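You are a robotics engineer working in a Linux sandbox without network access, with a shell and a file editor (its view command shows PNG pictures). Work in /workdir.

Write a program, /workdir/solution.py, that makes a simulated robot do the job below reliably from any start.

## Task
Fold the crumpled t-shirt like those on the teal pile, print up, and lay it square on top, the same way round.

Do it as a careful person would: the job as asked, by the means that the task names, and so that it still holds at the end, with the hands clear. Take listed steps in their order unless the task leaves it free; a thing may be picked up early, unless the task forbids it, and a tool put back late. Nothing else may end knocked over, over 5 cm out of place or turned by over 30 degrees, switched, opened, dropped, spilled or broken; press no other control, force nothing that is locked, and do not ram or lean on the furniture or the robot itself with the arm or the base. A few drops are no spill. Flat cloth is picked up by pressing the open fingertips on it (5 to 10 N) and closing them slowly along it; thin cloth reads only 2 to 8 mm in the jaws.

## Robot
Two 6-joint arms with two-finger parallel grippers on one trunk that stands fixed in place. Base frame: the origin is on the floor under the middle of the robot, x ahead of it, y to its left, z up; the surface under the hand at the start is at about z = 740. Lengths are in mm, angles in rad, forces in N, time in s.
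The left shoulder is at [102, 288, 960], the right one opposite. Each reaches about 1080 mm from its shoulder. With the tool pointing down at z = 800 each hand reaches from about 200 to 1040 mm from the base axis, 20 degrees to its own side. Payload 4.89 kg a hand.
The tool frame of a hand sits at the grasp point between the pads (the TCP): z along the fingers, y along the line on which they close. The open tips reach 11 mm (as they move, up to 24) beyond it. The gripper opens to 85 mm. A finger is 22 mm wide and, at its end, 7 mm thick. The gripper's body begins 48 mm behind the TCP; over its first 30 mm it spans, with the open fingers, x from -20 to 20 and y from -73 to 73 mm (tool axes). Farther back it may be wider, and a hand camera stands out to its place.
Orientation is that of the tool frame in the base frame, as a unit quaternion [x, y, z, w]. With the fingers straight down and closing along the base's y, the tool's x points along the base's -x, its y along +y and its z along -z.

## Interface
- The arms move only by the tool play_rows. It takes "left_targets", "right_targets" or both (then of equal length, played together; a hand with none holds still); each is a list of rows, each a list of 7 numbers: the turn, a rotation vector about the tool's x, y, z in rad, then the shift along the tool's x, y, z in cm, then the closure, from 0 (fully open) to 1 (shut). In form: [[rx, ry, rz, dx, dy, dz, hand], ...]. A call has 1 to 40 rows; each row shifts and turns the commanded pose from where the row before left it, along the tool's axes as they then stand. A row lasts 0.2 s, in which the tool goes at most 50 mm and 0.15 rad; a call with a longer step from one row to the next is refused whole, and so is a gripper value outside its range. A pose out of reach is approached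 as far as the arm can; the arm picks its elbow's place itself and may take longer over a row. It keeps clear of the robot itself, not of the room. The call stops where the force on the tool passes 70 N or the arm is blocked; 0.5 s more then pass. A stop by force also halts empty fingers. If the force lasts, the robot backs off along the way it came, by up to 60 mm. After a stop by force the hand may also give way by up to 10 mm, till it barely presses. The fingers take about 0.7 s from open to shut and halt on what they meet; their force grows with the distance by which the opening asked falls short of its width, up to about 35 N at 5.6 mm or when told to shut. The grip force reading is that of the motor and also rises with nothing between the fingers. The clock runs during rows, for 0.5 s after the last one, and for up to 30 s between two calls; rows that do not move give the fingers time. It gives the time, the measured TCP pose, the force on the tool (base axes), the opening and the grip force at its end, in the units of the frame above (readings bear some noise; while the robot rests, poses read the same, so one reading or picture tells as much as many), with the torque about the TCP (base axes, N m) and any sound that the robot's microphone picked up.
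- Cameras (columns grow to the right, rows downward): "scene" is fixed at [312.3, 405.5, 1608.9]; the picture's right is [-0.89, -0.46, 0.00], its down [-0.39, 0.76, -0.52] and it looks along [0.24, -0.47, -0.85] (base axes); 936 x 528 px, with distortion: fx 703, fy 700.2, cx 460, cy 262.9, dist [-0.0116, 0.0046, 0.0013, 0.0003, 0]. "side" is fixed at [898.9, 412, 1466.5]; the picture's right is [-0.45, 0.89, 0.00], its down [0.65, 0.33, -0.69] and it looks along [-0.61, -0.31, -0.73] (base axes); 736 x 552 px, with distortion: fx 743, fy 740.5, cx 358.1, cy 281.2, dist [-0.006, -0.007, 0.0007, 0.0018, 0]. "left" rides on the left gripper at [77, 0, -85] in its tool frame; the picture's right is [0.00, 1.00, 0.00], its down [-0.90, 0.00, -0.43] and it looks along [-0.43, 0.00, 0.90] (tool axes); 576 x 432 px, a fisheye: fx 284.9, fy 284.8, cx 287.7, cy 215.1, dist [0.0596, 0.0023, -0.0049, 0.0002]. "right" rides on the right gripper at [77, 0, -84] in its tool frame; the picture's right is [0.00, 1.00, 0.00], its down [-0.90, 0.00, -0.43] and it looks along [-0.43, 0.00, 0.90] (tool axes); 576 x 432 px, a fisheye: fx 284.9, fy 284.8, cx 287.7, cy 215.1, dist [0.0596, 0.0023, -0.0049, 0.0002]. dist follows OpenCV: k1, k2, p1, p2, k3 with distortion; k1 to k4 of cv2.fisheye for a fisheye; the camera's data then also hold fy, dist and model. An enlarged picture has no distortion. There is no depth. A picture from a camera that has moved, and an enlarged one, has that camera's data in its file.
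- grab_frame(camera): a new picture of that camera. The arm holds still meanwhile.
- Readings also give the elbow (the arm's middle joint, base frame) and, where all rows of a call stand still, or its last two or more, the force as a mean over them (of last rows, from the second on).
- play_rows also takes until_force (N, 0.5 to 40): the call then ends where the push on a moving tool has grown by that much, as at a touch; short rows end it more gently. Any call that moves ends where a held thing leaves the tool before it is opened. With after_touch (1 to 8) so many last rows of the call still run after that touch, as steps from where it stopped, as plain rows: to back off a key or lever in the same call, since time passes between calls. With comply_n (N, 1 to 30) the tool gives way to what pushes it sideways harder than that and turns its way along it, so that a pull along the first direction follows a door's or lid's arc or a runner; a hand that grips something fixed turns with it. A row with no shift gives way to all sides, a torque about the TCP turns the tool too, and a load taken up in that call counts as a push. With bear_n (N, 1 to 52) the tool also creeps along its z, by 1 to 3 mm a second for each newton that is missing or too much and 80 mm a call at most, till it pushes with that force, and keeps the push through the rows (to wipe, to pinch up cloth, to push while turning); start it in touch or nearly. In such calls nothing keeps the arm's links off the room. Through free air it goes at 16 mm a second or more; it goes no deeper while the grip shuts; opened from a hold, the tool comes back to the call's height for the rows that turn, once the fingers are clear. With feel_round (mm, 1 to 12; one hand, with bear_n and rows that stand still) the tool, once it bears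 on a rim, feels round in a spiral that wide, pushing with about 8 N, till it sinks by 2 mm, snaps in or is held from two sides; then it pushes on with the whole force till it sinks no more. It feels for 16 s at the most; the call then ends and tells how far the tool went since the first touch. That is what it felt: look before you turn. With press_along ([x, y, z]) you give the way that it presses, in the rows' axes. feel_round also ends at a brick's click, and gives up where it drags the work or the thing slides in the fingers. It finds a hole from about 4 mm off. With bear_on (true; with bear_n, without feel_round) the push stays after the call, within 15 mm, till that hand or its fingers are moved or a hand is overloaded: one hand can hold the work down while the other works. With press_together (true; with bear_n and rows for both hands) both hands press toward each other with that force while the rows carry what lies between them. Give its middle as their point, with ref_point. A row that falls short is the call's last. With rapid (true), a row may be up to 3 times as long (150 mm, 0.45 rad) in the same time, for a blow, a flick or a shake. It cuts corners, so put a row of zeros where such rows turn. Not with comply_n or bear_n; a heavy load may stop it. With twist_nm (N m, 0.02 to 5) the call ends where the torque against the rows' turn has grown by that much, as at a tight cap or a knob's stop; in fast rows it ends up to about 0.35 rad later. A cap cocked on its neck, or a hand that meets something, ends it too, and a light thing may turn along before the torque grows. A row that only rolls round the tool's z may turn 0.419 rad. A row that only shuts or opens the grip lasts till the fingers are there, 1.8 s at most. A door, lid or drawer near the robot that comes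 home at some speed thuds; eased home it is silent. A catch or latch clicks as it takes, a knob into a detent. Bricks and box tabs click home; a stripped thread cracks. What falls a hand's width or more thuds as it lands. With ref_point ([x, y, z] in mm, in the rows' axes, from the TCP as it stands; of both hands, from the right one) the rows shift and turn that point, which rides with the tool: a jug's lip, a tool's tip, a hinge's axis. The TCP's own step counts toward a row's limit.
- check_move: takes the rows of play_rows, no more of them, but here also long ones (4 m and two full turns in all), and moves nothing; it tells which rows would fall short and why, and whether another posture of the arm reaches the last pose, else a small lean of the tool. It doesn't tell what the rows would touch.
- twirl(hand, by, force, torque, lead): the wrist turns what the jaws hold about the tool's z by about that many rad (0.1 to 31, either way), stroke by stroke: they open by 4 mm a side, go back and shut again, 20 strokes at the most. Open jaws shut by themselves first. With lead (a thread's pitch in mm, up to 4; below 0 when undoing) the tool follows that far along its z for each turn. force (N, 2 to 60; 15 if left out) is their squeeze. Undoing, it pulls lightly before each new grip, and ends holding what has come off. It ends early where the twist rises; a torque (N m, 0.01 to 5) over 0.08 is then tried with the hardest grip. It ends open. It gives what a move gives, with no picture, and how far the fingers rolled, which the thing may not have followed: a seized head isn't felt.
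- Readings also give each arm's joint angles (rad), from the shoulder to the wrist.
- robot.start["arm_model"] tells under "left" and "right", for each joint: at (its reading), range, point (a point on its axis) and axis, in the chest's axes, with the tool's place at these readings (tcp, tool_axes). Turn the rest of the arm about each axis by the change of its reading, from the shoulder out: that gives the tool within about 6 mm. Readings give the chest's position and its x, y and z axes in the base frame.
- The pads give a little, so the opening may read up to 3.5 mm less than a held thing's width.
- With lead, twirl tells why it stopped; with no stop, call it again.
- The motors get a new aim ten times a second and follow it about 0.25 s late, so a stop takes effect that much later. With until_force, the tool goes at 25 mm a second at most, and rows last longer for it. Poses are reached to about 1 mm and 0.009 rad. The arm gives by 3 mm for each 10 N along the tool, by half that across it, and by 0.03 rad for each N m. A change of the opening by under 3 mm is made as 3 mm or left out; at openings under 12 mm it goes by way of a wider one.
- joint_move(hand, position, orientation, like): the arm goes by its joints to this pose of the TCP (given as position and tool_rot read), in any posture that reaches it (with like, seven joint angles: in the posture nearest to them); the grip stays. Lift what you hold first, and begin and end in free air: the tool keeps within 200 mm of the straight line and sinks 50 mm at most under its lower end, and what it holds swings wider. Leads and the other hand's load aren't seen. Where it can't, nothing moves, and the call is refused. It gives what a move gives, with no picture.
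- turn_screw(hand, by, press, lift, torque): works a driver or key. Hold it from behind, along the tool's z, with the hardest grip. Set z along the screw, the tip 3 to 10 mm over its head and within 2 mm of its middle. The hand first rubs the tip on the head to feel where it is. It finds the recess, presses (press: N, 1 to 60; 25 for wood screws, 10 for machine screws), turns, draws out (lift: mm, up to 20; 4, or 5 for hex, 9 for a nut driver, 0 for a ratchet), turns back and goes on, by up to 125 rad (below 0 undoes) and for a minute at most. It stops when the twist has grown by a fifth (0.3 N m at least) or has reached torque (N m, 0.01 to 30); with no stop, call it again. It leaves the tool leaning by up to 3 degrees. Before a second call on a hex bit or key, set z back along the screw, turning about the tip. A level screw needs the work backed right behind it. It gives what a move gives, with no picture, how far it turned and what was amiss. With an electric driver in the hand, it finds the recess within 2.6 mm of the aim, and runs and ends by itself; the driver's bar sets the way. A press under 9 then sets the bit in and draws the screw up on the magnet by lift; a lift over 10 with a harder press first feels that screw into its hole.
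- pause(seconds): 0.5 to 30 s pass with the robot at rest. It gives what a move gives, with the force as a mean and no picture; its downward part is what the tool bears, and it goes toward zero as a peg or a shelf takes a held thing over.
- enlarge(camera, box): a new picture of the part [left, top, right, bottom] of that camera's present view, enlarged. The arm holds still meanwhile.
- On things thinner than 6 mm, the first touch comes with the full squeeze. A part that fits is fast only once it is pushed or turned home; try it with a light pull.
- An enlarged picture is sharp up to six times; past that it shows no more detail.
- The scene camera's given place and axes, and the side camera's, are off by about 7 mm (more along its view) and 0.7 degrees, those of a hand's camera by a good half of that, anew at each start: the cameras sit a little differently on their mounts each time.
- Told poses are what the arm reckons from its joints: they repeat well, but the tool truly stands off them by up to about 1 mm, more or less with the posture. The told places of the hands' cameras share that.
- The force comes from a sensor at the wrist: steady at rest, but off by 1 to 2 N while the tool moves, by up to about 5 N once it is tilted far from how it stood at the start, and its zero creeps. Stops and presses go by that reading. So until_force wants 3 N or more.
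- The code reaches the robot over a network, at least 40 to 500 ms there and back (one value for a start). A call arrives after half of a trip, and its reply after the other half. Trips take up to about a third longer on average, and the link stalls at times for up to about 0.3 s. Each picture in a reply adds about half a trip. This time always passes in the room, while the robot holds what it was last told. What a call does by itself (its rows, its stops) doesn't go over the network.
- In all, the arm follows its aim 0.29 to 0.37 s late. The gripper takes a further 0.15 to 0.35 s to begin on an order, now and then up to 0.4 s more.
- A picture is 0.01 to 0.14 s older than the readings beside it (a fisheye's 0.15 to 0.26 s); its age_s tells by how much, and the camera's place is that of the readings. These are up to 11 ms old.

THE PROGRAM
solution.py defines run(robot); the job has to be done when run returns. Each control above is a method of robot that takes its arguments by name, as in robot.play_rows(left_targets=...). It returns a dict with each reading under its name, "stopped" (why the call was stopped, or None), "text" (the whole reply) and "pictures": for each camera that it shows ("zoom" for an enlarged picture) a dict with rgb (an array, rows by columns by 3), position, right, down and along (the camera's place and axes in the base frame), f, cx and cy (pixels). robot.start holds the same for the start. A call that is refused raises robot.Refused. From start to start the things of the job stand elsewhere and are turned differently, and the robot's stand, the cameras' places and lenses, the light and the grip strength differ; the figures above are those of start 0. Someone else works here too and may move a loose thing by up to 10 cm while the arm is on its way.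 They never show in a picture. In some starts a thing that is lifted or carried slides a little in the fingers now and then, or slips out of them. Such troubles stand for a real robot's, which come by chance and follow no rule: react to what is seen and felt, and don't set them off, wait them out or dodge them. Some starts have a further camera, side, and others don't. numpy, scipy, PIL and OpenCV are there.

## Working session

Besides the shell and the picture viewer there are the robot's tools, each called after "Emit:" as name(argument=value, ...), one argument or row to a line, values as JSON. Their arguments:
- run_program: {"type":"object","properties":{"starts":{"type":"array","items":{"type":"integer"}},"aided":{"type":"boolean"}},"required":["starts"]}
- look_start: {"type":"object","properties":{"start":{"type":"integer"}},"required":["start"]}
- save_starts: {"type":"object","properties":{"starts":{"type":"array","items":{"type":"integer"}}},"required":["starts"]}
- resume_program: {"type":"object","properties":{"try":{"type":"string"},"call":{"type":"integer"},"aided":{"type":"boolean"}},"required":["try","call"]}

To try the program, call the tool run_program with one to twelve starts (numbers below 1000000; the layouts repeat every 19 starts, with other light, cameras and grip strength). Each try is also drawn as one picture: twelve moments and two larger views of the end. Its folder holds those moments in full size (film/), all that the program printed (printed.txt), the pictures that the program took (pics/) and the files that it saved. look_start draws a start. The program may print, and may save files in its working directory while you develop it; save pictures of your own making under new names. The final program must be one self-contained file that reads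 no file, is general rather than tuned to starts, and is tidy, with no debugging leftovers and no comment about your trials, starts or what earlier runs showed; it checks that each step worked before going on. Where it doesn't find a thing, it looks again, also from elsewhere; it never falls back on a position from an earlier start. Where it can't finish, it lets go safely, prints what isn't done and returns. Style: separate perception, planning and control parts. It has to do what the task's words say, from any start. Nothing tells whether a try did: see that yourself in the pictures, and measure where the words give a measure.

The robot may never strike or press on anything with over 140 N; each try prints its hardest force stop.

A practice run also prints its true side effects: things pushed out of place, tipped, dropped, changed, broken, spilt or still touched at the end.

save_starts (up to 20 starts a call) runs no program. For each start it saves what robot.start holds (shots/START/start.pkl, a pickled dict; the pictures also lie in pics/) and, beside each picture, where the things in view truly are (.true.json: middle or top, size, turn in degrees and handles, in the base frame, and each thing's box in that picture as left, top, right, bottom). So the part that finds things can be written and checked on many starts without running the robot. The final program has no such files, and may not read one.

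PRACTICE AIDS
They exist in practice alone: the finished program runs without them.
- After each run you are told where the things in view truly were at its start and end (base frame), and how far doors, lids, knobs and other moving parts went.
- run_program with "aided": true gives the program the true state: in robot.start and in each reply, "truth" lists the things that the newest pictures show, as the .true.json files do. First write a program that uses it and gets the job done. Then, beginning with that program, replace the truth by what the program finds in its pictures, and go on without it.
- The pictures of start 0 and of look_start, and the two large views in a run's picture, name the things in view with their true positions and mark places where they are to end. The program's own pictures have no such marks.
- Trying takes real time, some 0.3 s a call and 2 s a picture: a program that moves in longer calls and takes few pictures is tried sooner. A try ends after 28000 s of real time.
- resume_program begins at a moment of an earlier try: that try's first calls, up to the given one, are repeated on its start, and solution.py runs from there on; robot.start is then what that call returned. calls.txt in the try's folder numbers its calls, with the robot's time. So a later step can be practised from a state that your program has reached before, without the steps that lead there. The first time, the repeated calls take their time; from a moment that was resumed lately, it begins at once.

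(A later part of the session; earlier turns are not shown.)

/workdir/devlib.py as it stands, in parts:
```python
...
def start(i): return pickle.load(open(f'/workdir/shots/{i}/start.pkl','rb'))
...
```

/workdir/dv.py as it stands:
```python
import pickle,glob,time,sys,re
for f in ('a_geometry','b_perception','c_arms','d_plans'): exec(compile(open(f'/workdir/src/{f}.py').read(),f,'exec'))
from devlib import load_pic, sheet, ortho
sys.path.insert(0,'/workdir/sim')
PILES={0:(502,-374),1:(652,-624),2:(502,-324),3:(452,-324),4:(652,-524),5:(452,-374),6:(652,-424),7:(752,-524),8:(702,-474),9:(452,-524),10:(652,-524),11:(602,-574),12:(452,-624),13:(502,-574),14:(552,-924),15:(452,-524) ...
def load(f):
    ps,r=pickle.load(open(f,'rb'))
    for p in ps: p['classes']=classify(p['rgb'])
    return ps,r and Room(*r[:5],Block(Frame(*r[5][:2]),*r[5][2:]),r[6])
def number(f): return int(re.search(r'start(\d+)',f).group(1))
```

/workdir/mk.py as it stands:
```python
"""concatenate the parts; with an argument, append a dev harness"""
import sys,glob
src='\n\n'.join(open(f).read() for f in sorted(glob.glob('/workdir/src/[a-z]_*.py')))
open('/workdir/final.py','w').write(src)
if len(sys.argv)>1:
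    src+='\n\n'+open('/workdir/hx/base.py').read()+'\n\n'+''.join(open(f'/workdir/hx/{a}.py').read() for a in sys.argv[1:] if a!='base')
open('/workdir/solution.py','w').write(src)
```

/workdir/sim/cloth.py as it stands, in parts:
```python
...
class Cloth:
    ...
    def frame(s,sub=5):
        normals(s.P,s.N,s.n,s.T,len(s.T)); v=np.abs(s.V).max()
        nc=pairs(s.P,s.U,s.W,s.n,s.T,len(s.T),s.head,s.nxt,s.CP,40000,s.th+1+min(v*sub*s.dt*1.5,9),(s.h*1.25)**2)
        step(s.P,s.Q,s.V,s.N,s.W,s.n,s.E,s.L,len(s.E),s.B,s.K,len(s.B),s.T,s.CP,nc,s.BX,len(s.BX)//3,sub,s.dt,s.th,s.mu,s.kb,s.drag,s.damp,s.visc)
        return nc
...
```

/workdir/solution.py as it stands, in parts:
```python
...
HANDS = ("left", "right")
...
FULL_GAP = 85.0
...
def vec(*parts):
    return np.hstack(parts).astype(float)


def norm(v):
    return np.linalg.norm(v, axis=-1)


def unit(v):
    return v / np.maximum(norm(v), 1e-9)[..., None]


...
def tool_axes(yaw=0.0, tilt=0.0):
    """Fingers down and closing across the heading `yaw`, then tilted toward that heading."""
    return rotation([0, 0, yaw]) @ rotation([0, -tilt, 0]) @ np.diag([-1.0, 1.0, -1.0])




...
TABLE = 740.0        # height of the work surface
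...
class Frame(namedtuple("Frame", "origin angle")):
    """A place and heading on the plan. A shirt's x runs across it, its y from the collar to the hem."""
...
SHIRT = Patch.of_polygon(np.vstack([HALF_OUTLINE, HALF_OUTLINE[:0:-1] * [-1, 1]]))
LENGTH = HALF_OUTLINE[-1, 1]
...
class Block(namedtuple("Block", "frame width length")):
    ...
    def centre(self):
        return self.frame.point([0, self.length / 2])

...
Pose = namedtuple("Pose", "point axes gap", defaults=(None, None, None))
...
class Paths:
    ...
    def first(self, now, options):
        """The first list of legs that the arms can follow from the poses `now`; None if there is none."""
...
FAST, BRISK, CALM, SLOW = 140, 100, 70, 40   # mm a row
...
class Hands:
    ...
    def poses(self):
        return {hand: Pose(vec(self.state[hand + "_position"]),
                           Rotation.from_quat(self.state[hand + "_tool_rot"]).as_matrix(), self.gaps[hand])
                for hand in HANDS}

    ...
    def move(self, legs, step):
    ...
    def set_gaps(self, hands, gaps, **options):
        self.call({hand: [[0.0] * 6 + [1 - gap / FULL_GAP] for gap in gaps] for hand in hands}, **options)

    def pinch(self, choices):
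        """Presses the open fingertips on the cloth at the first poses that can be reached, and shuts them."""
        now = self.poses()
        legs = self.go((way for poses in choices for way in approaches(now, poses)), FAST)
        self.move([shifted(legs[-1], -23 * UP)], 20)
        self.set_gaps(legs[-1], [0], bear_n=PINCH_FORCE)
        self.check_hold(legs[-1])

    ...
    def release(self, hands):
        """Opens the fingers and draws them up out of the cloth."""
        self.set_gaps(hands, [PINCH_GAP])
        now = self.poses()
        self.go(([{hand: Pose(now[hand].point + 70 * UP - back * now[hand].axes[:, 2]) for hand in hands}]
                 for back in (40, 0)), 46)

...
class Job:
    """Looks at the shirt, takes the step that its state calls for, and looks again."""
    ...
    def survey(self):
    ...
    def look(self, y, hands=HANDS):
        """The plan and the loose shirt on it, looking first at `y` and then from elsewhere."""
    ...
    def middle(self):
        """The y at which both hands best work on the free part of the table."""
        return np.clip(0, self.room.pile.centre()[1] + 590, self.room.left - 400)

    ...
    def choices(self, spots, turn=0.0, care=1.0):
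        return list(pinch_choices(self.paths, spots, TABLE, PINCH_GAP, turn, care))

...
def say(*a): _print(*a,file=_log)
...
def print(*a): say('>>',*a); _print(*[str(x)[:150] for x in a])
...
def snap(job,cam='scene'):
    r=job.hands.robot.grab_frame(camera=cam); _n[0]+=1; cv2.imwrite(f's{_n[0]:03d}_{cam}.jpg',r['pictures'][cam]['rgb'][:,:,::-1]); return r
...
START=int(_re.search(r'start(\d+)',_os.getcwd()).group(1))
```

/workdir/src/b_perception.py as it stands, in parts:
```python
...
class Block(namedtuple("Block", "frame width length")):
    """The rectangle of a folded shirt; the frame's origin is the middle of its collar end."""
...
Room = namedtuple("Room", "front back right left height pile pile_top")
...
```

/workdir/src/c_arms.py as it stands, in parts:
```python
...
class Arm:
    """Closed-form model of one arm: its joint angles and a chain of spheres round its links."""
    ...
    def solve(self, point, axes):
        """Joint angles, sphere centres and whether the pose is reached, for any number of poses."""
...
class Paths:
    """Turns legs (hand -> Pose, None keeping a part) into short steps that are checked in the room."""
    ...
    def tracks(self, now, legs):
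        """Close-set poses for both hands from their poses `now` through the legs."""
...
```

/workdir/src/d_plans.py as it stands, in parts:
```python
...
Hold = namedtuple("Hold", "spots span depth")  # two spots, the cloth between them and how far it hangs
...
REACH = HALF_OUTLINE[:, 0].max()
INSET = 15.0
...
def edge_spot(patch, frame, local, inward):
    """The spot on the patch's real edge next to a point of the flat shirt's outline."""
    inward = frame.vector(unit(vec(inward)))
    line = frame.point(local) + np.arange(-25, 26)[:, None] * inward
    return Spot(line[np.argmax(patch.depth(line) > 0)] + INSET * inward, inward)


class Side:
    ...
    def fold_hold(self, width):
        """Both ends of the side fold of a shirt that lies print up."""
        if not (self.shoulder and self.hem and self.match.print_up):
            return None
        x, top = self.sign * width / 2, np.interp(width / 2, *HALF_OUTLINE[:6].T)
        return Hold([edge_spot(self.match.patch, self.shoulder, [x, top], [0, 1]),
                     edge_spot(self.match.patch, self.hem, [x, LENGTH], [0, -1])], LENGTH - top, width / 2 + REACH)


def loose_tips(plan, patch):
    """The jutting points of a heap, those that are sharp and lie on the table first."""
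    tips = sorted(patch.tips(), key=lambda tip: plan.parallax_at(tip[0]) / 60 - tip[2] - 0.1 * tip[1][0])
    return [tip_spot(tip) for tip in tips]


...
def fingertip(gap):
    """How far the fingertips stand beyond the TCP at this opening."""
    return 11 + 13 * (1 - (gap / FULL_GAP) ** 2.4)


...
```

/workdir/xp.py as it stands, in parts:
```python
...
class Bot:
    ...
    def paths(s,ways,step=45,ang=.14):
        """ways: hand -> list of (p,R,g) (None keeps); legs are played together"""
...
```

View /workdir/runs/005_start12/film.png

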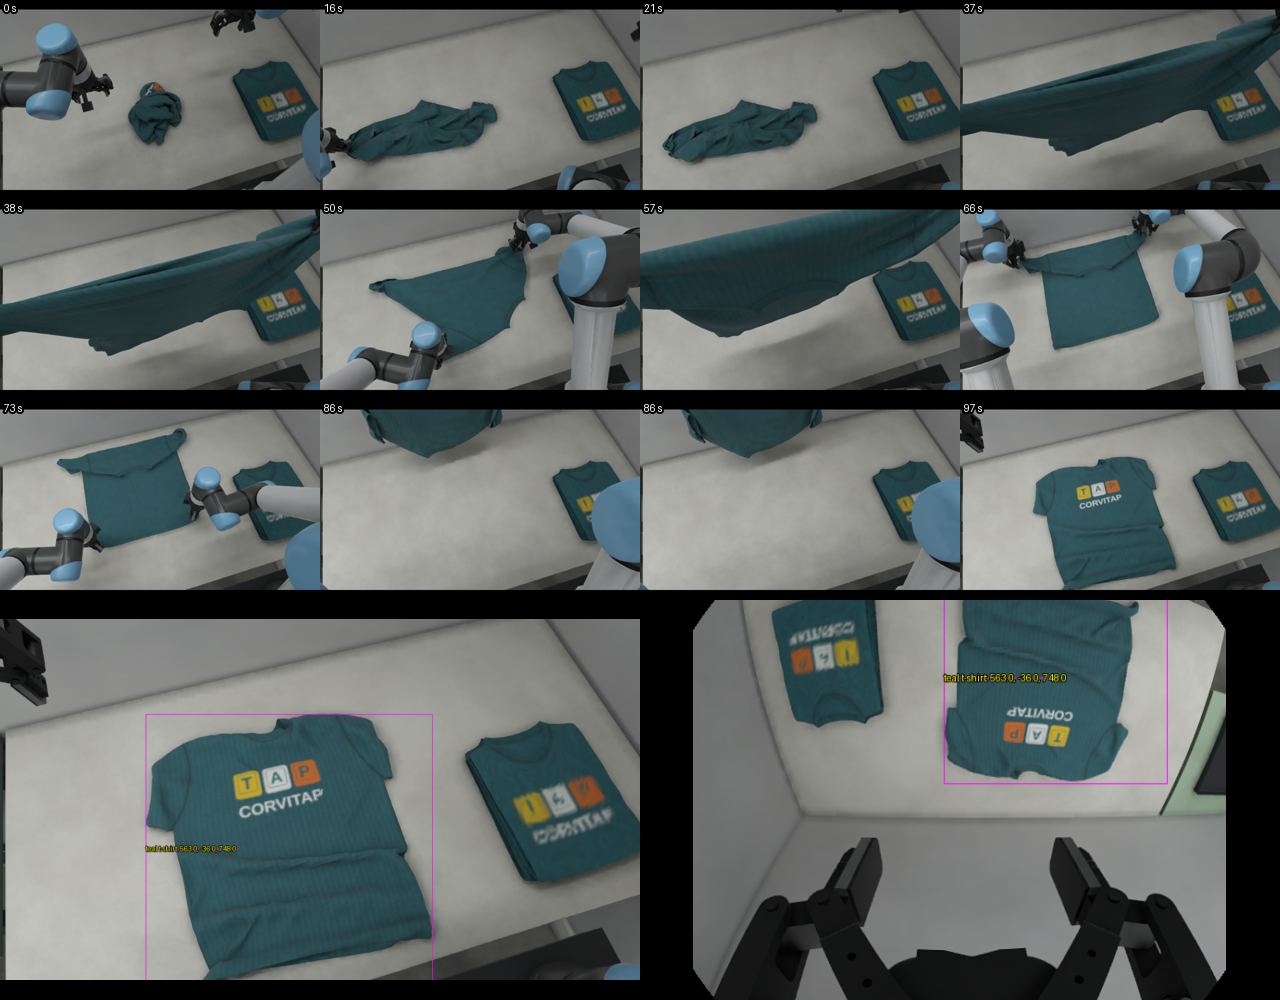

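```bash
cd /workdir && cat runs/005_start12/log.txt | cut -c1-230 | head -70; cat sim/cloth.py
```

```text
#1 look n3 real 1 clk 1.3  l[473, 107, 1382] F[-1.3, 0.2, -1.1] gap 85.2 gf 0.1 r[472, -354, 1382] F[1.2, 0.0, 0.4] gap 85.2 gf 0.0
#2 pic left  open 0.13 own [[395, -59, 742], [533, -71, 741], [457, -174, 743], [458, -17, 741]] neck [675.0, -84.0, 749.0] top 881.0
#3 pic right  open 0.13 own [[395, -59, 742], [533, -71, 741], [457, -174, 743], [458, -17, 741]] neck [675.0, -84.0, 749.0] top 881.0
tip [397. -71.] [395. -59.]
#4 over n5 real 12 clk 3.9  l[413, -68, 792] F[0.2, 0.2, 0.2] gap 45.1 gf 0.0
#5 down n2 real 24 clk 5.0  l[415, -68, 769] F[-0.5, -0.7, 1.6] gap 45.1 gf 0.3
#6 pinch n3 real 58 clk 8.4  l[415, -69, 768] F[-1.1, 0.7, 7.7] gap 3.6 gf 22.1
#7 lift n9 real 89 clk 11.2  l[523, -202, 1596] F[-4.1, 2.4, -1.2] gap 3.1 gf 22.4 r[401, -550, 1299] F[0.8, 0.6, 0.6] gap 85.2 gf 0.1
#8 lay n13 real 129 clk 15.5  l[523, 461, 775] F[-0.4, -1.5, 1.3] gap 3.1 gf 22.7 r[400, -450, 1300] F[1.0, 0.5, 0.5] gap 85.2 gf 0.1
#9 open n1 real 148 clk 17.9  l[523, 460, 776] F[0.1, 0.0, -0.1] gap 45.6 gf 0.1
#10 off n2 real 158 clk 19.2  l[522, 460, 865] F[0.1, 0.1, -1.1] gap 45.6 gf 0.1
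#11 look n4 real 166 clk 20.9  l[474, 256, 1382] F[-1.0, 0.0, -0.6] gap 85.2 gf 0.1 r[472, -205, 1382] F[1.1, 0.6, 0.1] gap 85.2 gf 0.0
#12 pic left  open 0.32 own [[514, 442, 765], [622, 71, 761], [491, -168, 742], [449, 382, 770]] neck [499.0, 73.0, 769.0] top 812.0
#13 pic right  open 0.32 own [[514, 442, 765], [622, 71, 761], [491, -168, 742], [449, 382, 770]] neck [499.0, 73.0, 769.0] top 812.0
#14 pic left [109, 29, 387, 152] open 0.32 own [[514, 442, 765], [622, 71, 761], [491, -168, 742], [449, 382, 770]] neck [499.0, 73.0, 769.0] top 812.0
#15 over n5 real 178 clk 24.2  l[545, 447, 791] F[-0.2, 0.2, 0.0] gap 40.4 gf 0.0 r[506, -151, 793] F[0.4, 1.5, 1.1] gap 40.4 gf 0.1
#16 down n2 real 189 clk 25.4  l[546, 448, 769] F[0.4, 0.5, 2.2] gap 40.4 gf 0.0 r[506, -153, 768] F[0.1, 0.4, 1.5] gap 40.4 gf 0.0
#17 pinch n2 real 247 clk 31.3  l[546, 448, 770] F[-1.2, -0.4, 6.8] gap 6.8 gf 6.9 r[506, -153, 767] F[-0.3, 0.4, 6.5] gap 5.2 gf 22.3
#18 lift n6 real 277 clk 33.5  l[401, 266, 1348] F[-0.3, -1.1, -1.2] gap 3.6 gf 23.2 r[396, -336, 1346] F[0.6, 0.6, -0.6] gap 5.2 gf 22.2
#19 stretch n6 real 303 clk 36.6 stopped in row 3 (left hand): the force on the tool changed by as much as was asked; the commanded pose now lies on the row's line, as far along as the tool got l[401, 317, 1348] F[0.2, -2.1, -1.2]
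     ["stopped in row 3 (left hand): the force on the tool changed by as much as was asked; the commanded pose now lies on the row's line, as far along as the tool got"]
#20 stretch n2 real 312 clk 37.8  l[401, 317, 1348] F[-0.4, -2.3, -0.6] gap 4.0 gf 22.9 r[397, -387, 1346] F[-0.1, 2.2, 0.5] gap 5.2 gf 22.7
span 704.3129560074839 [[-0.11, -2.43, -0.95], [0.25, 2.3, 0.45]]
#21 pic scene  open 0.16 own [[368, 334, 1344], [457, 37, 1030], [392, -392, 1311], [379, 96, 886]] neck [376.0, -251.0, 1022.0] top 1360.0
#22 lay n11 real 339 clk 41.2  l[786, 304, 778] F[-0.9, -1.2, 0.8] gap 4.0 gf 22.3 r[789, -375, 780] F[0.9, 0.8, 0.4] gap 5.2 gf 23.0
#23 open n1 real 352 clk 42.8  l[786, 304, 778] F[-0.1, -0.2, 0.0] gap 44.9 gf 0.0 r[789, -375, 780] F[0.6, 0.8, 0.7] gap 45.1 gf 0.1
#24 off n2 real 362 clk 44.0  l[786, 304, 867] F[-0.3, -0.1, -0.6] gap 44.9 gf 0.2 r[789, -375, 869] F[0.3, -0.3, 0.8] gap 45.1 gf 0.0
#25 look n5 real 369 clk 45.7  l[474, 194, 1383] F[-0.7, 0.6, -1.9] gap 84.8 gf 0.0 r[474, -266, 1383] F[0.4, 0.6, -0.3] gap 85.2 gf 0.1
#26 pic left  open 0.61 own [[777, 347, 762], [617, 47, 742], [796, -402, 744], [377, 97, 741]] neck [494.0, -254.0, 742.0] top 779.0
#27 pic right  open 0.61 own [[777, 347, 762], [617, 47, 742], [796, -402, 744], [377, 97, 741]] neck [494.0, -254.0, 742.0] top 779.0
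#28 pic left [83, 9, 354, 209] open 0.61 own [[777, 347, 762], [617, 47, 742], [796, -402, 744], [377, 97, 741]] neck [494.0, -254.0, 742.0] top 779.0
#29 over n7 real 387 clk 49.8  l[388, 87, 794] F[0.5, 0.1, 0.3] gap 40.0 gf 0.1 r[788, -382, 791] F[0.4, -0.1, 1.1] gap 40.8 gf 0.0
#30 down n2 real 403 clk 51.8  l[394, 89, 766] F[-0.5, -0.9, 0.9] gap 40.0 gf 0.0 r[793, -384, 765] F[0.0, -0.1, 1.2] gap 40.8 gf 0.3
#31 pinch n1 real 420 clk 53.4  l[394, 89, 766] F[0.6, -0.5, 7.5] gap 2.9 gf 23.0 r[793, -384, 766] F[-0.2, 2.2, 6.6] gap 4.3 gf 23.0
#32 lift n7 real 449 clk 56.6  l[402, 276, 1458] F[-0.3, -1.2, -0.3] gap 2.9 gf 22.7 r[399, -345, 1457] F[0.3, 2.0, -0.9] gap 4.3 gf 22.6
#33 stretch n6 real 462 clk 58.3 stopped in row 2 (left hand): the force on the tool changed by as much as was asked; the commanded pose now lies on the row's line, as far along as the tool got l[402, 293, 1457] F[0.3, -3.3, -1.0]
     ["stopped in row 2 (left hand): the force on the tool changed by as much as was asked; the commanded pose now lies on the row's line, as far along as the tool got"]
#34 stretch n2 real 470 clk 59.6  l[402, 292, 1457] F[0.4, -3.4, -0.9] gap 2.9 gf 22.5 r[400, -361, 1457] F[0.1, 3.3, 0.2] gap 4.3 gf 22.9
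span 653.4037113454438 [[0.32, -3.28, -0.8], [0.08, 3.66, 0.23]]
#35 pic scene  open 0.16 own [[427, 196, 941], [444, -254, 943], [403, -369, 1427], [400, 292, 1429]] neck [361.0, -50.0, 1320.0] top 1458.0
#36 lay n13 real 518 clk 64.0  l[906, 280, 778] F[-0.3, -1.1, -0.2] gap 2.9 gf 22.4 r[906, -350, 778] F[-0.4, 1.1, 0.5] gap 4.3 gf 22.8
#37 open n1 real 533 clk 65.6  l[905, 280, 778] F[0.0, -0.3, -0.4] gap 45.1 gf 0.0 r[906, -350, 778] F[0.3, 0.4, 0.8] gap 45.1 gf 0.0
#38 off n2 real 543 clk 66.8  l[906, 280, 867] F[0.3, -0.3, -0.8] gap 45.1 gf 0.1 r[906, -349, 868] F[0.1, -0.1, 0.5] gap 45.1 gf 0.1
#39 look n6 real 547 clk 68.7  l[473, 194, 1382] F[-0.2, 0.4, -0.6] gap 85.2 gf 0.0 r[471, -264, 1379] F[0.7, 0.6, -0.3] gap 85.2 gf 0.1
#40 pic left  open 0.71 own [[452, 198, 742], [471, -258, 741], [921, -369, 742], [906, 284, 748]] neck [769.0, -53.0, 746.0] top 772.0
#41 pic right  open 0.71 own [[452, 198, 742], [471, -258, 741], [921, -369, 742], [906, 284, 748]] neck [769.0, -53.0, 746.0] top 772.0
#42 pic left [98, 38, 334, 237] open 0.71 own [[452, 198, 742], [471, -258, 741], [921, -369, 742], [906, 284, 748]] neck [769.0, -53.0, 746.0] top 772.0
#43 over n5 real 562 clk 72.7  l[458, 185, 793] F[0.5, -0.1, -0.4] gap 40.4 gf 0.1 r[477, -243, 792] F[-0.2, 0.1, 0.4] gap 39.6 gf 0.1
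#44 down n2 real 569 clk 73.8  l[464, 184, 766] F[0.0, -0.5, 0.2] gap 40.4 gf 0.0 r[481, -244, 766] F[-0.1, 0.4, 1.8] gap 39.6 gf 0.6
#45 pinch n1 real 617 clk 79.7  l[464, 183, 766] F[0.9, -0.8, 7.2] gap 4.0 gf 23.0 r[482, -244, 767] F[-0.1, 0.9, 6.3] gap 3.1 gf 9.7
#46 lift n8 real 645 clk 82.4  l[787, 175, 1524] F[-4.3, 2.8, -1.8] gap 3.6 gf 22.9 r[784, -250, 1525] F[3.1, 2.3, 1.0] gap 3.1 gf 8.6
#47 stretch n4 real 660 clk 84.4 stopped in row 2 (right hand): the force on the tool changed by as much as was asked; the commanded pose now lies on the row's line, as far along as the tool got l[786, 197, 1524] F[-4.3, 0.8, -2.5
     ["stopped in row 2 (right hand): the force on the tool changed by as much as was asked; the commanded pose now lies on the row's line, as far along as the tool got"]
#48 stretch n2 real 666 clk 85.6  l[787, 197, 1524] F[-4.1, 0.6, -2.5] gap 3.6 gf 22.0 r[784, -271, 1525] F[2.9, 4.3, 0.6] gap 3.1 gf 9.0
span 468.51320152157933 [[-4.12, 0.6, -2.56], [2.91, 4.39, 0.79]]
#49 pic scene  open 0.09 own [[798, 207, 1494], [785, -277, 1490], [795, -252, 958], [831, 199, 999]] neck [806.0, -8.0, 874.0] top 1529.0
#50 lay n15 real 702 clk 90.5  l[284, 189, 776] F[-0.1, -1.6, 0.8] gap 3.6 gf 22.5 r[282, -266, 784] F[0.5, 1.6, 0.3] gap 3.1 gf 8.3
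     ["right hand out of reach, approached as far as the arm can: row 15 (row 15: the arm would meet the robot's body; short by 6.0 mm and 0.0 rad)"]
#51 open n1 real 712 clk 92.7  l[283, 189, 776] F[0.4, -0.5, 0.0] gap 44.9 gf 0.0 r[282, -266, 784] F[0.3, 0.7, 0.5] gap 45.6 gf 0.2
#52 off n2 real 716 clk 94.7  l[284, 189, 866] F[-0.1, 0.2, -0.3] gap 44.9 gf 0.1 r[284, -266, 873] F[-0.1, -0.1, 0.6] gap 45.6 gf 0.1
#53 look n4 real 718 clk 96.3  l[473, 193, 1382] F[-0.9, 0.3, -0.9] gap 84.8 gf 0.1 r[473, -265, 1382] F[1.0, 0.2, -0.1] gap 85.2 gf 0.0
#54 pic left  open 0.78 own [[258, 196, 742], [248, -253, 741], [706, -251, 741], [726, 181, 741]] neck [775.0, -29.0, 742.0] top 777.0
#55 pic right  open 0.78 own [[258, 196, 742], [248, -253, 741], [706, -251, 741], [726, 181, 741]] neck [775.0, -29.0, 742.0] top 777.0
#56 pic left [85, 0, 326, 205] open 0.78 own [[258, 196, 742], [248, -253, 741], [706, -251, 741], [726, 181, 741]] neck [775.0, -29.0, 742.0] top 777.0
import numpy as np, cv2
from scipy.spatial import Delaunay
from kernels import *
HALF=[(0,0),(238,0),(239,392),(280,372),(360,491),(201,605),(89,663),(77,678),(42,664),(0,659)]
def outline(half=None):
    h=np.array(half or HALF,float); return np.vstack([h[1:],(h[1:-1]*[-1,1])[::-1]])
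def v4(a): a=np.asarray(a,'f4'); o=np.zeros((len(a),4),'f4'); o[:,:a.shape[1]]=a; return o
class Cloth:
    th=4.5; mu=.45; kb=0.003; drag=.0015; damp=1.0; visc=.02; dt=.001; mut=.5
    def __init__(s,h=19):
        poly=outline(); pts=[]
        for a,b in zip(poly,np.roll(poly,-1,0)):
            n=max(1,round(np.linalg.norm(b-a)/h)); pts+=[a+(b-a)*k/n for k in range(n)]
        c=poly.astype('f4')
        for j,y in enumerate(np.arange(h*.866,760,h*.866)):
            for x in np.arange(-25,25)*h+(j%2)*h/2:
                if cv2.pointPolygonTest(c,(x,y),True)>h*.55: pts.append((x,y))
        uv=np.array(pts); T=Delaunay(uv).simplices
        T=np.array([t for t in T if cv2.pointPolygonTest(c,tuple(uv[t].mean(0)),True)>1])
        cr=lambda a,b:a[...,0]*b[...,1]-a[...,1]*b[...,0]
        fl=cr(uv[T[:,1]]-uv[T[:,0]],uv[T[:,2]]-uv[T[:,0]])<0; T[fl]=T[fl][:,::-1]
        ed={}
        for t in T:
            for k in range(3): ed.setdefault(tuple(sorted((t[k],t[(k+1)%3]))),[]).append(t[(k+2)%3])
        rng=np.random.default_rng(0); E=np.array(list(ed)); E=E[rng.permutation(len(E))]; B=np.array([[*e,*o] for e,o in ed.items() if len(o)==2]); B=B[rng.permutation(len(B))]
        K=np.array([np.linalg.svd(np.vstack([(uv[b]-uv[b].mean(0)).T,np.ones(4)]))[2][-1] for b in B])
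        s.uv=uv; s.n=len(uv); s.T=np.ascontiguousarray(T,'i4'); s.E=np.ascontiguousarray(E,'i4'); s.B=np.ascontiguousarray(B,'i4'); s.K=v4(K)
        l=np.linalg.norm(uv[E[:,0]]-uv[E[:,1]],axis=1); s.L=v4(np.c_[l,l*0+1,l*0+.03]); s.U=v4(uv); s.h=h
        s.P=v4(uv); s.Q=s.P.copy(); s.V=s.P*0; s.N=s.P*0; s.W=np.ones(s.n,'f4')
        s.head=np.zeros(32768,'i4'); s.nxt=np.zeros(s.n,'i4'); s.CP=np.zeros(80000,'i4'); s.BX=v4(np.zeros((0,3))); s.O=np.array([600,0,740.])
    def boxes(s,bx):
        r=8; s.BX=v4([q for lo,hi,mu in bx for q in (np.array(lo)-s.O+r-s.th/2,np.array(hi)-s.O-r+s.th/2,(r,mu,0))])
    @property
    def X(s): return s.P[:,:3]+s.O
    def frame(s,sub=5):
        normals(s.P,s.N,s.n,s.T,len(s.T)); v=np.abs(s.V).max()
        nc=pairs(s.P,s.U,s.W,s.n,s.T,len(s.T),s.head,s.nxt,s.CP,40000,s.th+1+min(v*sub*s.dt*1.5,9),(s.h*1.25)**2)
        step(s.P,s.Q,s.V,s.N,s.W,s.n,s.E,s.L,len(s.E),s.B,s.K,len(s.B),s.T,s.CP,nc,s.BX,len(s.BX)//3,sub,s.dt,s.th,s.mu,s.kb,s.drag,s.damp,s.visc)
        return nc
if __name__=='__main__':
    import time
    c=Cloth(); print(c.n); c.boxes([((-2000,-2000,600),(2000,2000,740),.5)])
    c.P[:,2]=1000; c.W[0]=0; t=time.time()
    for i in range(1000): nc=c.frame()
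    print(time.time()-t,nc,c.X.min(0),c.X.max(0),np.abs(c.V).max())
    c.W[0]=1; t=time.time()
    for i in range(600): nc=c.frame()
    print(time.time()-t,nc,c.X.min(0),c.X.max(0),np.abs(c.V).max())
```

```bash
cd /workdir && export OMP_NUM_THREADS=1 && python3 - <<'E'
import re
p='src/d_plans.py'; s=open(p).read()
s=s.replace('''        return Hold([edge_spot(self.match.patch, self.shoulder, [x, top], [0, 1]),
                     edge_spot(self.match.patch, self.hem, [x, LENGTH], [0, -1])], LENGTH - top, width / 2 + REACH)
''','''        spots = [edge_spot(self.match.patch, self.shoulder, [x, top], [0, 1]),
                 edge_spot(self.match.patch, self.hem, [x, LENGTH], [0, -1])]
        if self.match.patch.area < 0.75 * SHIRT.area or abs(norm(spots[0].point - spots[1].point) + 2 * INSET + top - LENGTH) > 50:
            return None
        return Hold(spots, LENGTH - top, width / 2 + REACH)
''')
s+='''

def pushes(pile, shift, floor):
    """Ways for open fingertips, side by side on a long side of the pile, to slide it along the table."""
    way = unit(shift)
    touch = pile.centre() - way * (pile.width / 2)
    for tilt, hand in itertools.product((0.45, 0.3, 0.15, 0), HANDS[::-1]):
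        axes = tool_axes(-math.pi / 2, -tilt * np.sign(way[1]))
        point = vec(touch - 11 * math.cos(tilt) * way, floor + 5 + 11 * math.sin(tilt)) - fingertip(FULL_GAP) * axes[:, 2]
        yield [{hand: Pose(point + vec(step, rise), axes, FULL_GAP)}
               for step, rise in ((-25 * way, 120), (-25 * way, 0), (shift, 0), (shift - 25 * way, 0), (shift - 25 * way, 120))]
'''
open(p,'w').write(s)
E
cat > hx/push.py <<'E'
def truth(job,tag):
    r=snap(job); say(tag,[(t['name'][:8],t['centre'],t.get('yaw',t.get('turn'))) for t in r.get('truth',[])])
def push(job,dy):
    H=job.hands; pile=job.room.pile; shift=vec(0,dy)
    job.paths.room=job.room._replace(pile_top=600)
    legs=job.paths.first(H.poses(),pushes(pile,shift,TABLE)); say('legs',list(legs[0]),legs[0][list(legs[0])[0]].axes[:,2].round(2))
    H.move(legs[:1],FAST); H.move(legs[1:2],40); H.move(legs[2:3],30); H.move(legs[3:],46)
    job.paths.room=job.room=job.room._replace(pile=pile._replace(frame=Frame(pile.frame.origin+shift,pile.frame.angle)))
_run=run
ROUNDS=6
def run(robot):
    if START not in (1,): return _run(robot)
    try:
        job=Job(robot); job.survey(); H=job.hands
        plan,patch=job.look(job.middle()); truth(job,'start')
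        H.pinch(poses for spot in loose_tips(plan,patch) for _,poses in job.choices({'right':spot}))
        c=job.room.pile.centre(); now=H.poses()['right']
        H.move([{'right':Pose(vec(now.point[:2],TABLE+900),tool_axes())},{'right':Pose(vec(c,TABLE+900))}],BRISK); H.set_gaps(['right'],[0]*5)
        H.move([{'right':Pose(vec(c,TABLE+150))}],BRISK); H.release(['right']); truth(job,'on pile')
        push(job,330); truth(job,'left')
        push(job,-330); truth(job,'back')
    except Trouble as t: print('T',t)
E
python3 mk.py push && timeout 500 python3 loc.py solution.py t 1 && tail -22 loc/t_start1_1/log.txt | cut -c1-200; python3 -c "
from dv import *; print(SHIRT.area)"
```

```text
1:1 real 10 sim 22 active 12 open 0.13  [] CRASH n.py", line 1095, in push |     legs=job.paths.first(H.poses(),pushes(pile,shift,TABLE)); say('legs',list(legs[0]),legs[0][list(legs[0])[0]].axes[:,2].round(2)) |                                                                               ~~~~^^^ | TypeError: 'NoneType' object is not subscriptable
#1 _survey/survey n3 real 0 clk 1.4  l[469, 330, 1388] F[0.7, -0.5, 0.1] gap 85.0 gf 0.0 r[469, -330, 1388] F[-0.1, 0.0, -0.4] gap 85.0 gf 0.0
#3 pictures ('left', 'right')
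#4 _survey/survey n1 real 0 clk 2.6  l[499, 330, 1423] F[0.2, 0.1, -0.1] gap 85.0 gf 0.0 r[499, -330, 1423] F[0.2, 0.2, 0.3] gap 85.0 gf 0.0
#6 pictures ('left', 'right')
#7 survey/look_at_pile n3 real 1 clk 4.0  r[664, -407, 1177] F[0.1, 0.2, 0.2] gap 85.0 gf 0.0
#8 pictures ['right']
#9 survey/look_at_pile n2 real 1 clk 5.1  r[664, -647, 1176] F[-0.0, -0.1, 0.2] gap 85.0 gf 0.0
#10 pictures ['right']
room [ 391. 1186. -884.  568.  740.] pile [ 656. -622.] 90.5 [294. 384.] 778
#11 look n4 real 2 clk 6.6  l[537, 240, 1405] F[0.1, 0.2, 0.1] gap 85.0 gf 0.0 r[537, -241, 1405] F[0.1, 0.5, 0.0] gap 85.0 gf 0.0
#13 pictures ('left', 'right')
start [('teal t-s', [724.0, 5.0, 759.0], None), ('folded t', [np.float64(652.0), np.float64(-624.0), 769], None)]
#15 pinch n6 real 2 clk 8.7  r[610, 75, 792] F[-0.2, -0.2, 0.1] gap 40.0 gf 0.0
#16 pinch n2 real 2 clk 9.7  r[609, 74, 768] F[0.2, 0.3, 1.5] gap 40.0 gf 0.0
#17 pinch n1 real 3 clk 10.8  r[609, 74, 769] F[0.1, -0.2, 7.3] gap 7.5 gf 30.0
#18  n17 real 5 clk 14.9  r[656, -622, 1640] F[0.4, 0.0, 0.0] gap 7.5 gf 30.0
#19  n5 real 6 clk 16.5  r[656, -622, 1640] F[-0.4, 0.5, 0.3] gap 7.5 gf 30.0
#20  n8 real 7 clk 19.1  r[657, -622, 890] F[-0.1, -0.2, 0.3] gap 7.5 gf 30.0
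#21 release n1 real 8 clk 20.2  r[657, -622, 890] F[0.2, 0.4, 0.2] gap 40.0 gf 0.0
#22 release n3 real 9 clk 21.4  r[624, -612, 980] F[0.3, 0.3, -0.3] gap 40.0 gf 0.0
on pile [('teal t-s', [679.0, -629.0, 800.0], None), ('folded t', [np.float64(652.0), np.float64(-624.0), 769], None)]
337869.0
```

```bash
cd /workdir && export OMP_NUM_THREADS=1 && cat > t6.py <<'E'
from dv import *
from devlib import start
for no in (1,7,14,16,12):
    st=start(no); P=Paths(st); x,y=PILES[no]
    pile=Block(Frame(vec(x+186,y),math.pi/2),286,372); P.room=Room(x-255,x+545,y-268,y+1188,740,pile,600)
    now={'left':Pose(vec(450,450,1300),tool_axes(),85),'right':Pose(vec(500,-450,1100),tool_axes(),85)}
    for legs in list(pushes(pile,vec(0,330),TABLE))[::2]:
        try: P.tracks(now,legs); print(no,'ok')
        except Trouble as t:
            j,sp,r=P.arms['right'].solve(*legs[1]['right'][:2]); print(no,t,j.round(2),r,(sp[:,1]-P.room.right-Arm.RADII).round()[-8:])
E
python3 t6.py
```

```text
1 the right arm would touch the room [-0.87  0.9   1.24  1.79  1.29  0.65] True [-90.  -3.  41.  41.  94.  -8. -36. -75.]
1 the right arm would touch the room [-0.84  0.85  1.34  1.96  1.37  0.71] True [-58.  32.  50.  50. 113.   9. -10. -40.]
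1 the right arm would touch the room [-0.8   0.81  1.43  2.14  1.47  0.76] True [-25.  68.  59.  59. 132.  26.  16.  -4.]
1 ok
7 the right arm would touch the room [-0.68  0.96  1.13  1.8   1.23  0.83] True [-118.  -14.   41.   41.   94.   -8.  -36.  -75.]
7 the right arm would touch the room [-0.65  0.92  1.22  1.95  1.33  0.9 ] True [-88.  19.  50.  50. 113.   9. -10. -40.]
7 the right arm would touch the room [-0.61  0.89  1.29  2.09  1.45  0.96] True [-56.  53.  59.  59. 132.  26.  16.  -4.]
7 the right arm would touch the room [-0.57  0.87  1.36  2.22  1.57  1.  ] True [-25.  88.  69.  69. 149.  44.  44.  34.]
14 the right arm would touch the room [-1.16  1.5   0.    1.08  1.4   0.37] False [-45.   9.  41.  41.  94.  -8. -36. -75.]
14 the right arm would touch the room [-1.14  1.3   0.42  1.44  1.45  0.41] True [ -8.  47.  50.  50. 113.   9. -10. -40.]
14 the right arm would touch the room [-1.13  1.16  0.72  1.74  1.51  0.44] True [ 28.  86.  59.  59. 132.  26.  16.  -4.]
14 ok
16 the right arm would touch the room [-0.86  1.07  0.89  1.61  1.28  0.66] True [-91.  -4.  41.  41.  94.  -8. -36. -75.]
16 the right arm would touch the room [-0.83  1.01  1.03  1.81  1.37  0.71] True [-58.  32.  50.  50. 113.   9. -10. -40.]
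16 the right arm would touch the room [-0.8   0.95  1.15  1.99  1.47  0.76] True [-25.  68.  59.  59. 132.  26.  16.  -4.]
16 ok
12 the right arm would touch the room [-1.11  0.64  1.74  1.97  1.38  0.42] True [-52.   7.  41.  41.  94.  -8. -36. -75.]
12 the right arm would touch the room [-1.09  0.59  1.84  2.16  1.43  0.47] True [-17.  45.  50.  50. 113.   9. -10. -40.]
12 the right arm would touch the room [-1.06  0.55  1.94  2.36  1.5   0.51] True [ 17.  83.  59.  59. 132.  26.  16.  -4.]
12 ok
```

```bash
cd /workdir && export OMP_NUM_THREADS=1 && sed -i 's/itertools.product((0.45, 0.3, 0.15, 0), HANDS\[::-1\])/itertools.product((0.45, 0.3, 0.15, 0, -0.12, -0.24), HANDS[::-1])/; s/floor + 5 + 11 \* math.sin(tilt))/floor + 5 + 11 * abs(math.sin(tilt)))/' src/d_plans.py && python3 t6.py | grep ok; python3 mk.py push && timeout 500 python3 loc.py solution.py t 1 && tail -12 loc/t_start1_1/log.txt | cut -c1-200
```

```text
1 ok
1 ok
1 ok
7 ok
14 ok
14 ok
14 ok
16 ok
16 ok
16 ok
12 ok
12 ok
12 ok
1:1 real 11 sim 37 active 12 open 0.13  [] 
legs ['right'] [ 0.   -0.12 -0.99]
#24 push n5 real 10 clk 23.3  r[656, -804, 878] F[0.1, 0.4, 0.6] gap 85.0 gf 0.0
#25 push n4 real 10 clk 24.7  r[656, -804, 757] F[-0.1, -0.1, -0.2] gap 85.0 gf 0.0
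#26 push n12 real 10 clk 27.7  r[656, -449, 757] F[0.3, -0.1, 112.5] gap 85.0 gf 0.0
#27 push n4 real 10 clk 29.1  r[656, -474, 877] F[-0.4, -0.2, 0.3] gap 85.0 gf 0.0
left [('teal t-s', [679.0, -629.0, 800.0], None), ('folded t', [np.float64(652.0), np.float64(-624.0), 769], None)]
legs ['right'] [ 0.   -0.43 -0.9 ]
#29 push n3 real 10 clk 30.4  r[656, -106, 880] F[-0.2, 0.2, 0.0] gap 85.0 gf 0.0
#30 push n4 real 10 clk 31.8  r[656, -105, 760] F[0.3, -0.1, 0.1] gap 85.0 gf 0.0
#31 push n12 real 10 clk 34.8  r[656, -460, 759] F[0.1, -0.2, -0.5] gap 85.0 gf 0.0
#32 push n4 real 10 clk 36.2  r[656, -435, 880] F[-0.5, -0.2, 0.1] gap 85.0 gf 0.0
back [('teal t-s', [679.0, -629.0, 800.0], None), ('folded t', [np.float64(652.0), np.float64(-624.0), 769], None)]
```

Emit:
run_program(
  starts=[1,0,12],
  aided=true,
)

```text
start 1: the program ran to its end; ended at 58 s after 32 calls; force stops 0; side effects: none; picture: runs/008_start1/film.png
truly, at the start (base frame, mm): teal t-shirt middle [724.0, 5.0, 781.0], its own corners (two of the hem, then the upper outer ends) [[583.0, 25.0, 742.0], [721.0, 23.0, 741.0], [652.0, -85.0, 743.0], [643.0, 71.0, 741.0]], the middle of its top edge [864.0, 18.0, 749.0], 13% lying open; folded teal t-shirt middle [652.0, -624.0, 769.0], turned -89.0 degrees; folded teal t-shirt middle [669.0, -619.0, 749.0], turned -91.0 degrees
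truly, at the end (base frame, mm): teal t-shirt middle [675.0, -552.0, 795.0], its own corners (two of the hem, then the upper outer ends) [[592.0, -411.0, 747.0], [604.0, -529.0, 836.0], [696.0, -746.0, 780.0], [668.0, -577.0, 797.0]], the middle of its top edge [736.0, -637.0, 781.0], 21% lying open; folded teal t-shirt middle [642.0, -634.0, 769.0], turned -92.0 degrees; folded teal t-shirt middle [659.0, -629.0, 749.0], turned -92.0 degrees
T a move was stopped: stopped in row 4 (right hand): the held thing left the tool; the commanded pose is now the measured one

start 0: the program ran to its end; ended at 142 s after 77 calls; force stops 0; side effects: none; picture: runs/008_start0/film.png
truly, at the start (base frame, mm): teal t-shirt middle [607.0, 203.0, 781.0], its own corners (two of the hem, then the upper outer ends) [[494.0, 290.0, 742.0], [614.0, 220.0, 741.0], [500.0, 159.0, 743.0], [569.0, 300.0, 741.0]], the middle of its top edge [736.0, 146.0, 749.0], 13% lying open
truly, at the end (base frame, mm): teal t-shirt middle [712.0, 154.0, 744.0], its own corners (two of the hem, then the upper outer ends) [[925.0, 510.0, 758.0], [483.0, 504.0, 742.0], [397.0, 0.0, 741.0], [813.0, -22.0, 749.0]], the middle of its top edge [740.0, -146.0, 742.0], 88% lying open
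Trying again: the right hand has no cloth.
Not done: the shirt is not folded on the pile.

start 12: the program ran to its end; ended at 137 s after 70 calls; force stops 0; side effects: none; picture: runs/008_start12/film.png
truly, at the start (base frame, mm): teal t-shirt middle [535.0, -89.0, 781.0], its own corners (two of the hem, then the upper outer ends) [[395.0, -59.0, 742.0], [533.0, -71.0, 741.0], [457.0, -174.0, 743.0], [458.0, -17.0, 741.0]], the middle of its top edge [675.0, -84.0, 749.0], 13% lying open; folded teal t-shirt middle [452.0, -624.0, 769.0], turned -89.0 degrees; folded teal t-shirt middle [469.0, -619.0, 749.0], turned -91.0 degrees
truly, at the end (base frame, mm): teal t-shirt middle [714.0, -73.0, 746.0], its own corners (two of the hem, then the upper outer ends) [[861.0, 289.0, 744.0], [523.0, 252.0, 742.0], [421.0, -231.0, 741.0], [801.0, -261.0, 751.0]], the middle of its top edge [771.0, -362.0, 742.0], 82% lying open
Trying again: the left hand has no cloth.
Not done: the shirt is not folded on the pile.
```

```bash
cd /workdir && export OMP_NUM_THREADS=1 && tail -19 runs/008_start1/log.txt | cut -c1-260; python3 lk.py 5 3.6 runs/008_start0:12 runs/008_start12:12
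```

```text
#17 pinch n1 real 55 clk 24.0  r[594, 12, 769] F[-0.5, -0.5, 6.8] gap 2.4 gf 36.8
#18  n16 real 83 clk 29.2  r[646, -628, 1637] F[1.9, -0.8, -2.3] gap 2.4 gf 36.8
#19  n5 real 93 clk 32.1  r[647, -629, 1636] F[2.2, -0.8, -2.4] gap 2.4 gf 36.9
#20  n8 real 114 clk 34.9  r[646, -630, 890] F[1.9, -1.1, -0.6] gap 2.4 gf 36.4
#21 release n1 real 125 clk 36.5  r[646, -630, 890] F[1.7, -1.1, -0.3] gap 40.5 gf 0.1
#22 release n3 real 135 clk 38.2  r[614, -619, 980] F[2.1, -1.1, -1.0] gap 40.5 gf 0.0
on pile [('teal t-s', [684.0, -627.0, 826.0], None), ('folded t', [652.0, -624.0, 769.0], -89.0), ('folded t', [669.0, -619.0, 749.0], -91.0)]
legs ['right'] [ 0.  0. -1.]
#24 push n5 real 143 clk 41.0  r[644, -804, 877] F[-0.1, -0.1, 0.2] gap 85.1 gf 0.0
#25 push n4 real 145 clk 42.9  r[644, -804, 756] F[0.3, 0.0, 0.2] gap 85.1 gf 0.0
#26 push n12 real 171 clk 46.3  r[644, -448, 756] F[0.0, -2.5, 1.4] gap 85.1 gf 0.7
#27 push n4 real 183 clk 48.1  r[645, -475, 876] F[0.1, 0.4, -0.1] gap 85.1 gf 0.1
left [('teal t-s', [686.0, -293.0, 826.0], None), ('folded t', [654.0, -294.0, 769.0], -89.0), ('folded t', [668.0, -295.0, 749.0], -90.0)]
legs ['right'] [ 0.   -0.43 -0.9 ]
#29 push n3 real 199 clk 51.4  r[645, -118, 879] F[-0.9, -1.2, 1.3] gap 85.1 gf 0.0
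#30 push n3 real 207 clk 53.0  r[646, -117, 764] F[0.4, -2.0, 10.6] gap 86.5 gf 2.8
#31 push n12 real 259 clk 56.4  r[645, -469, 760] F[-0.6, 4.8, 14.8] gap 85.1 gf 0.0
#32 push n4 real 274 clk 58.2 stopped in row 4 (right hand): the held thing left the tool; the comma r[645, -448, 873] F[0.0, -1.4, 1.2] gap 85.1 gf 0.1
>> T a move was stopped: stopped in row 4 (right hand): the held thing left the tool; the commanded pose is now the measured one
```

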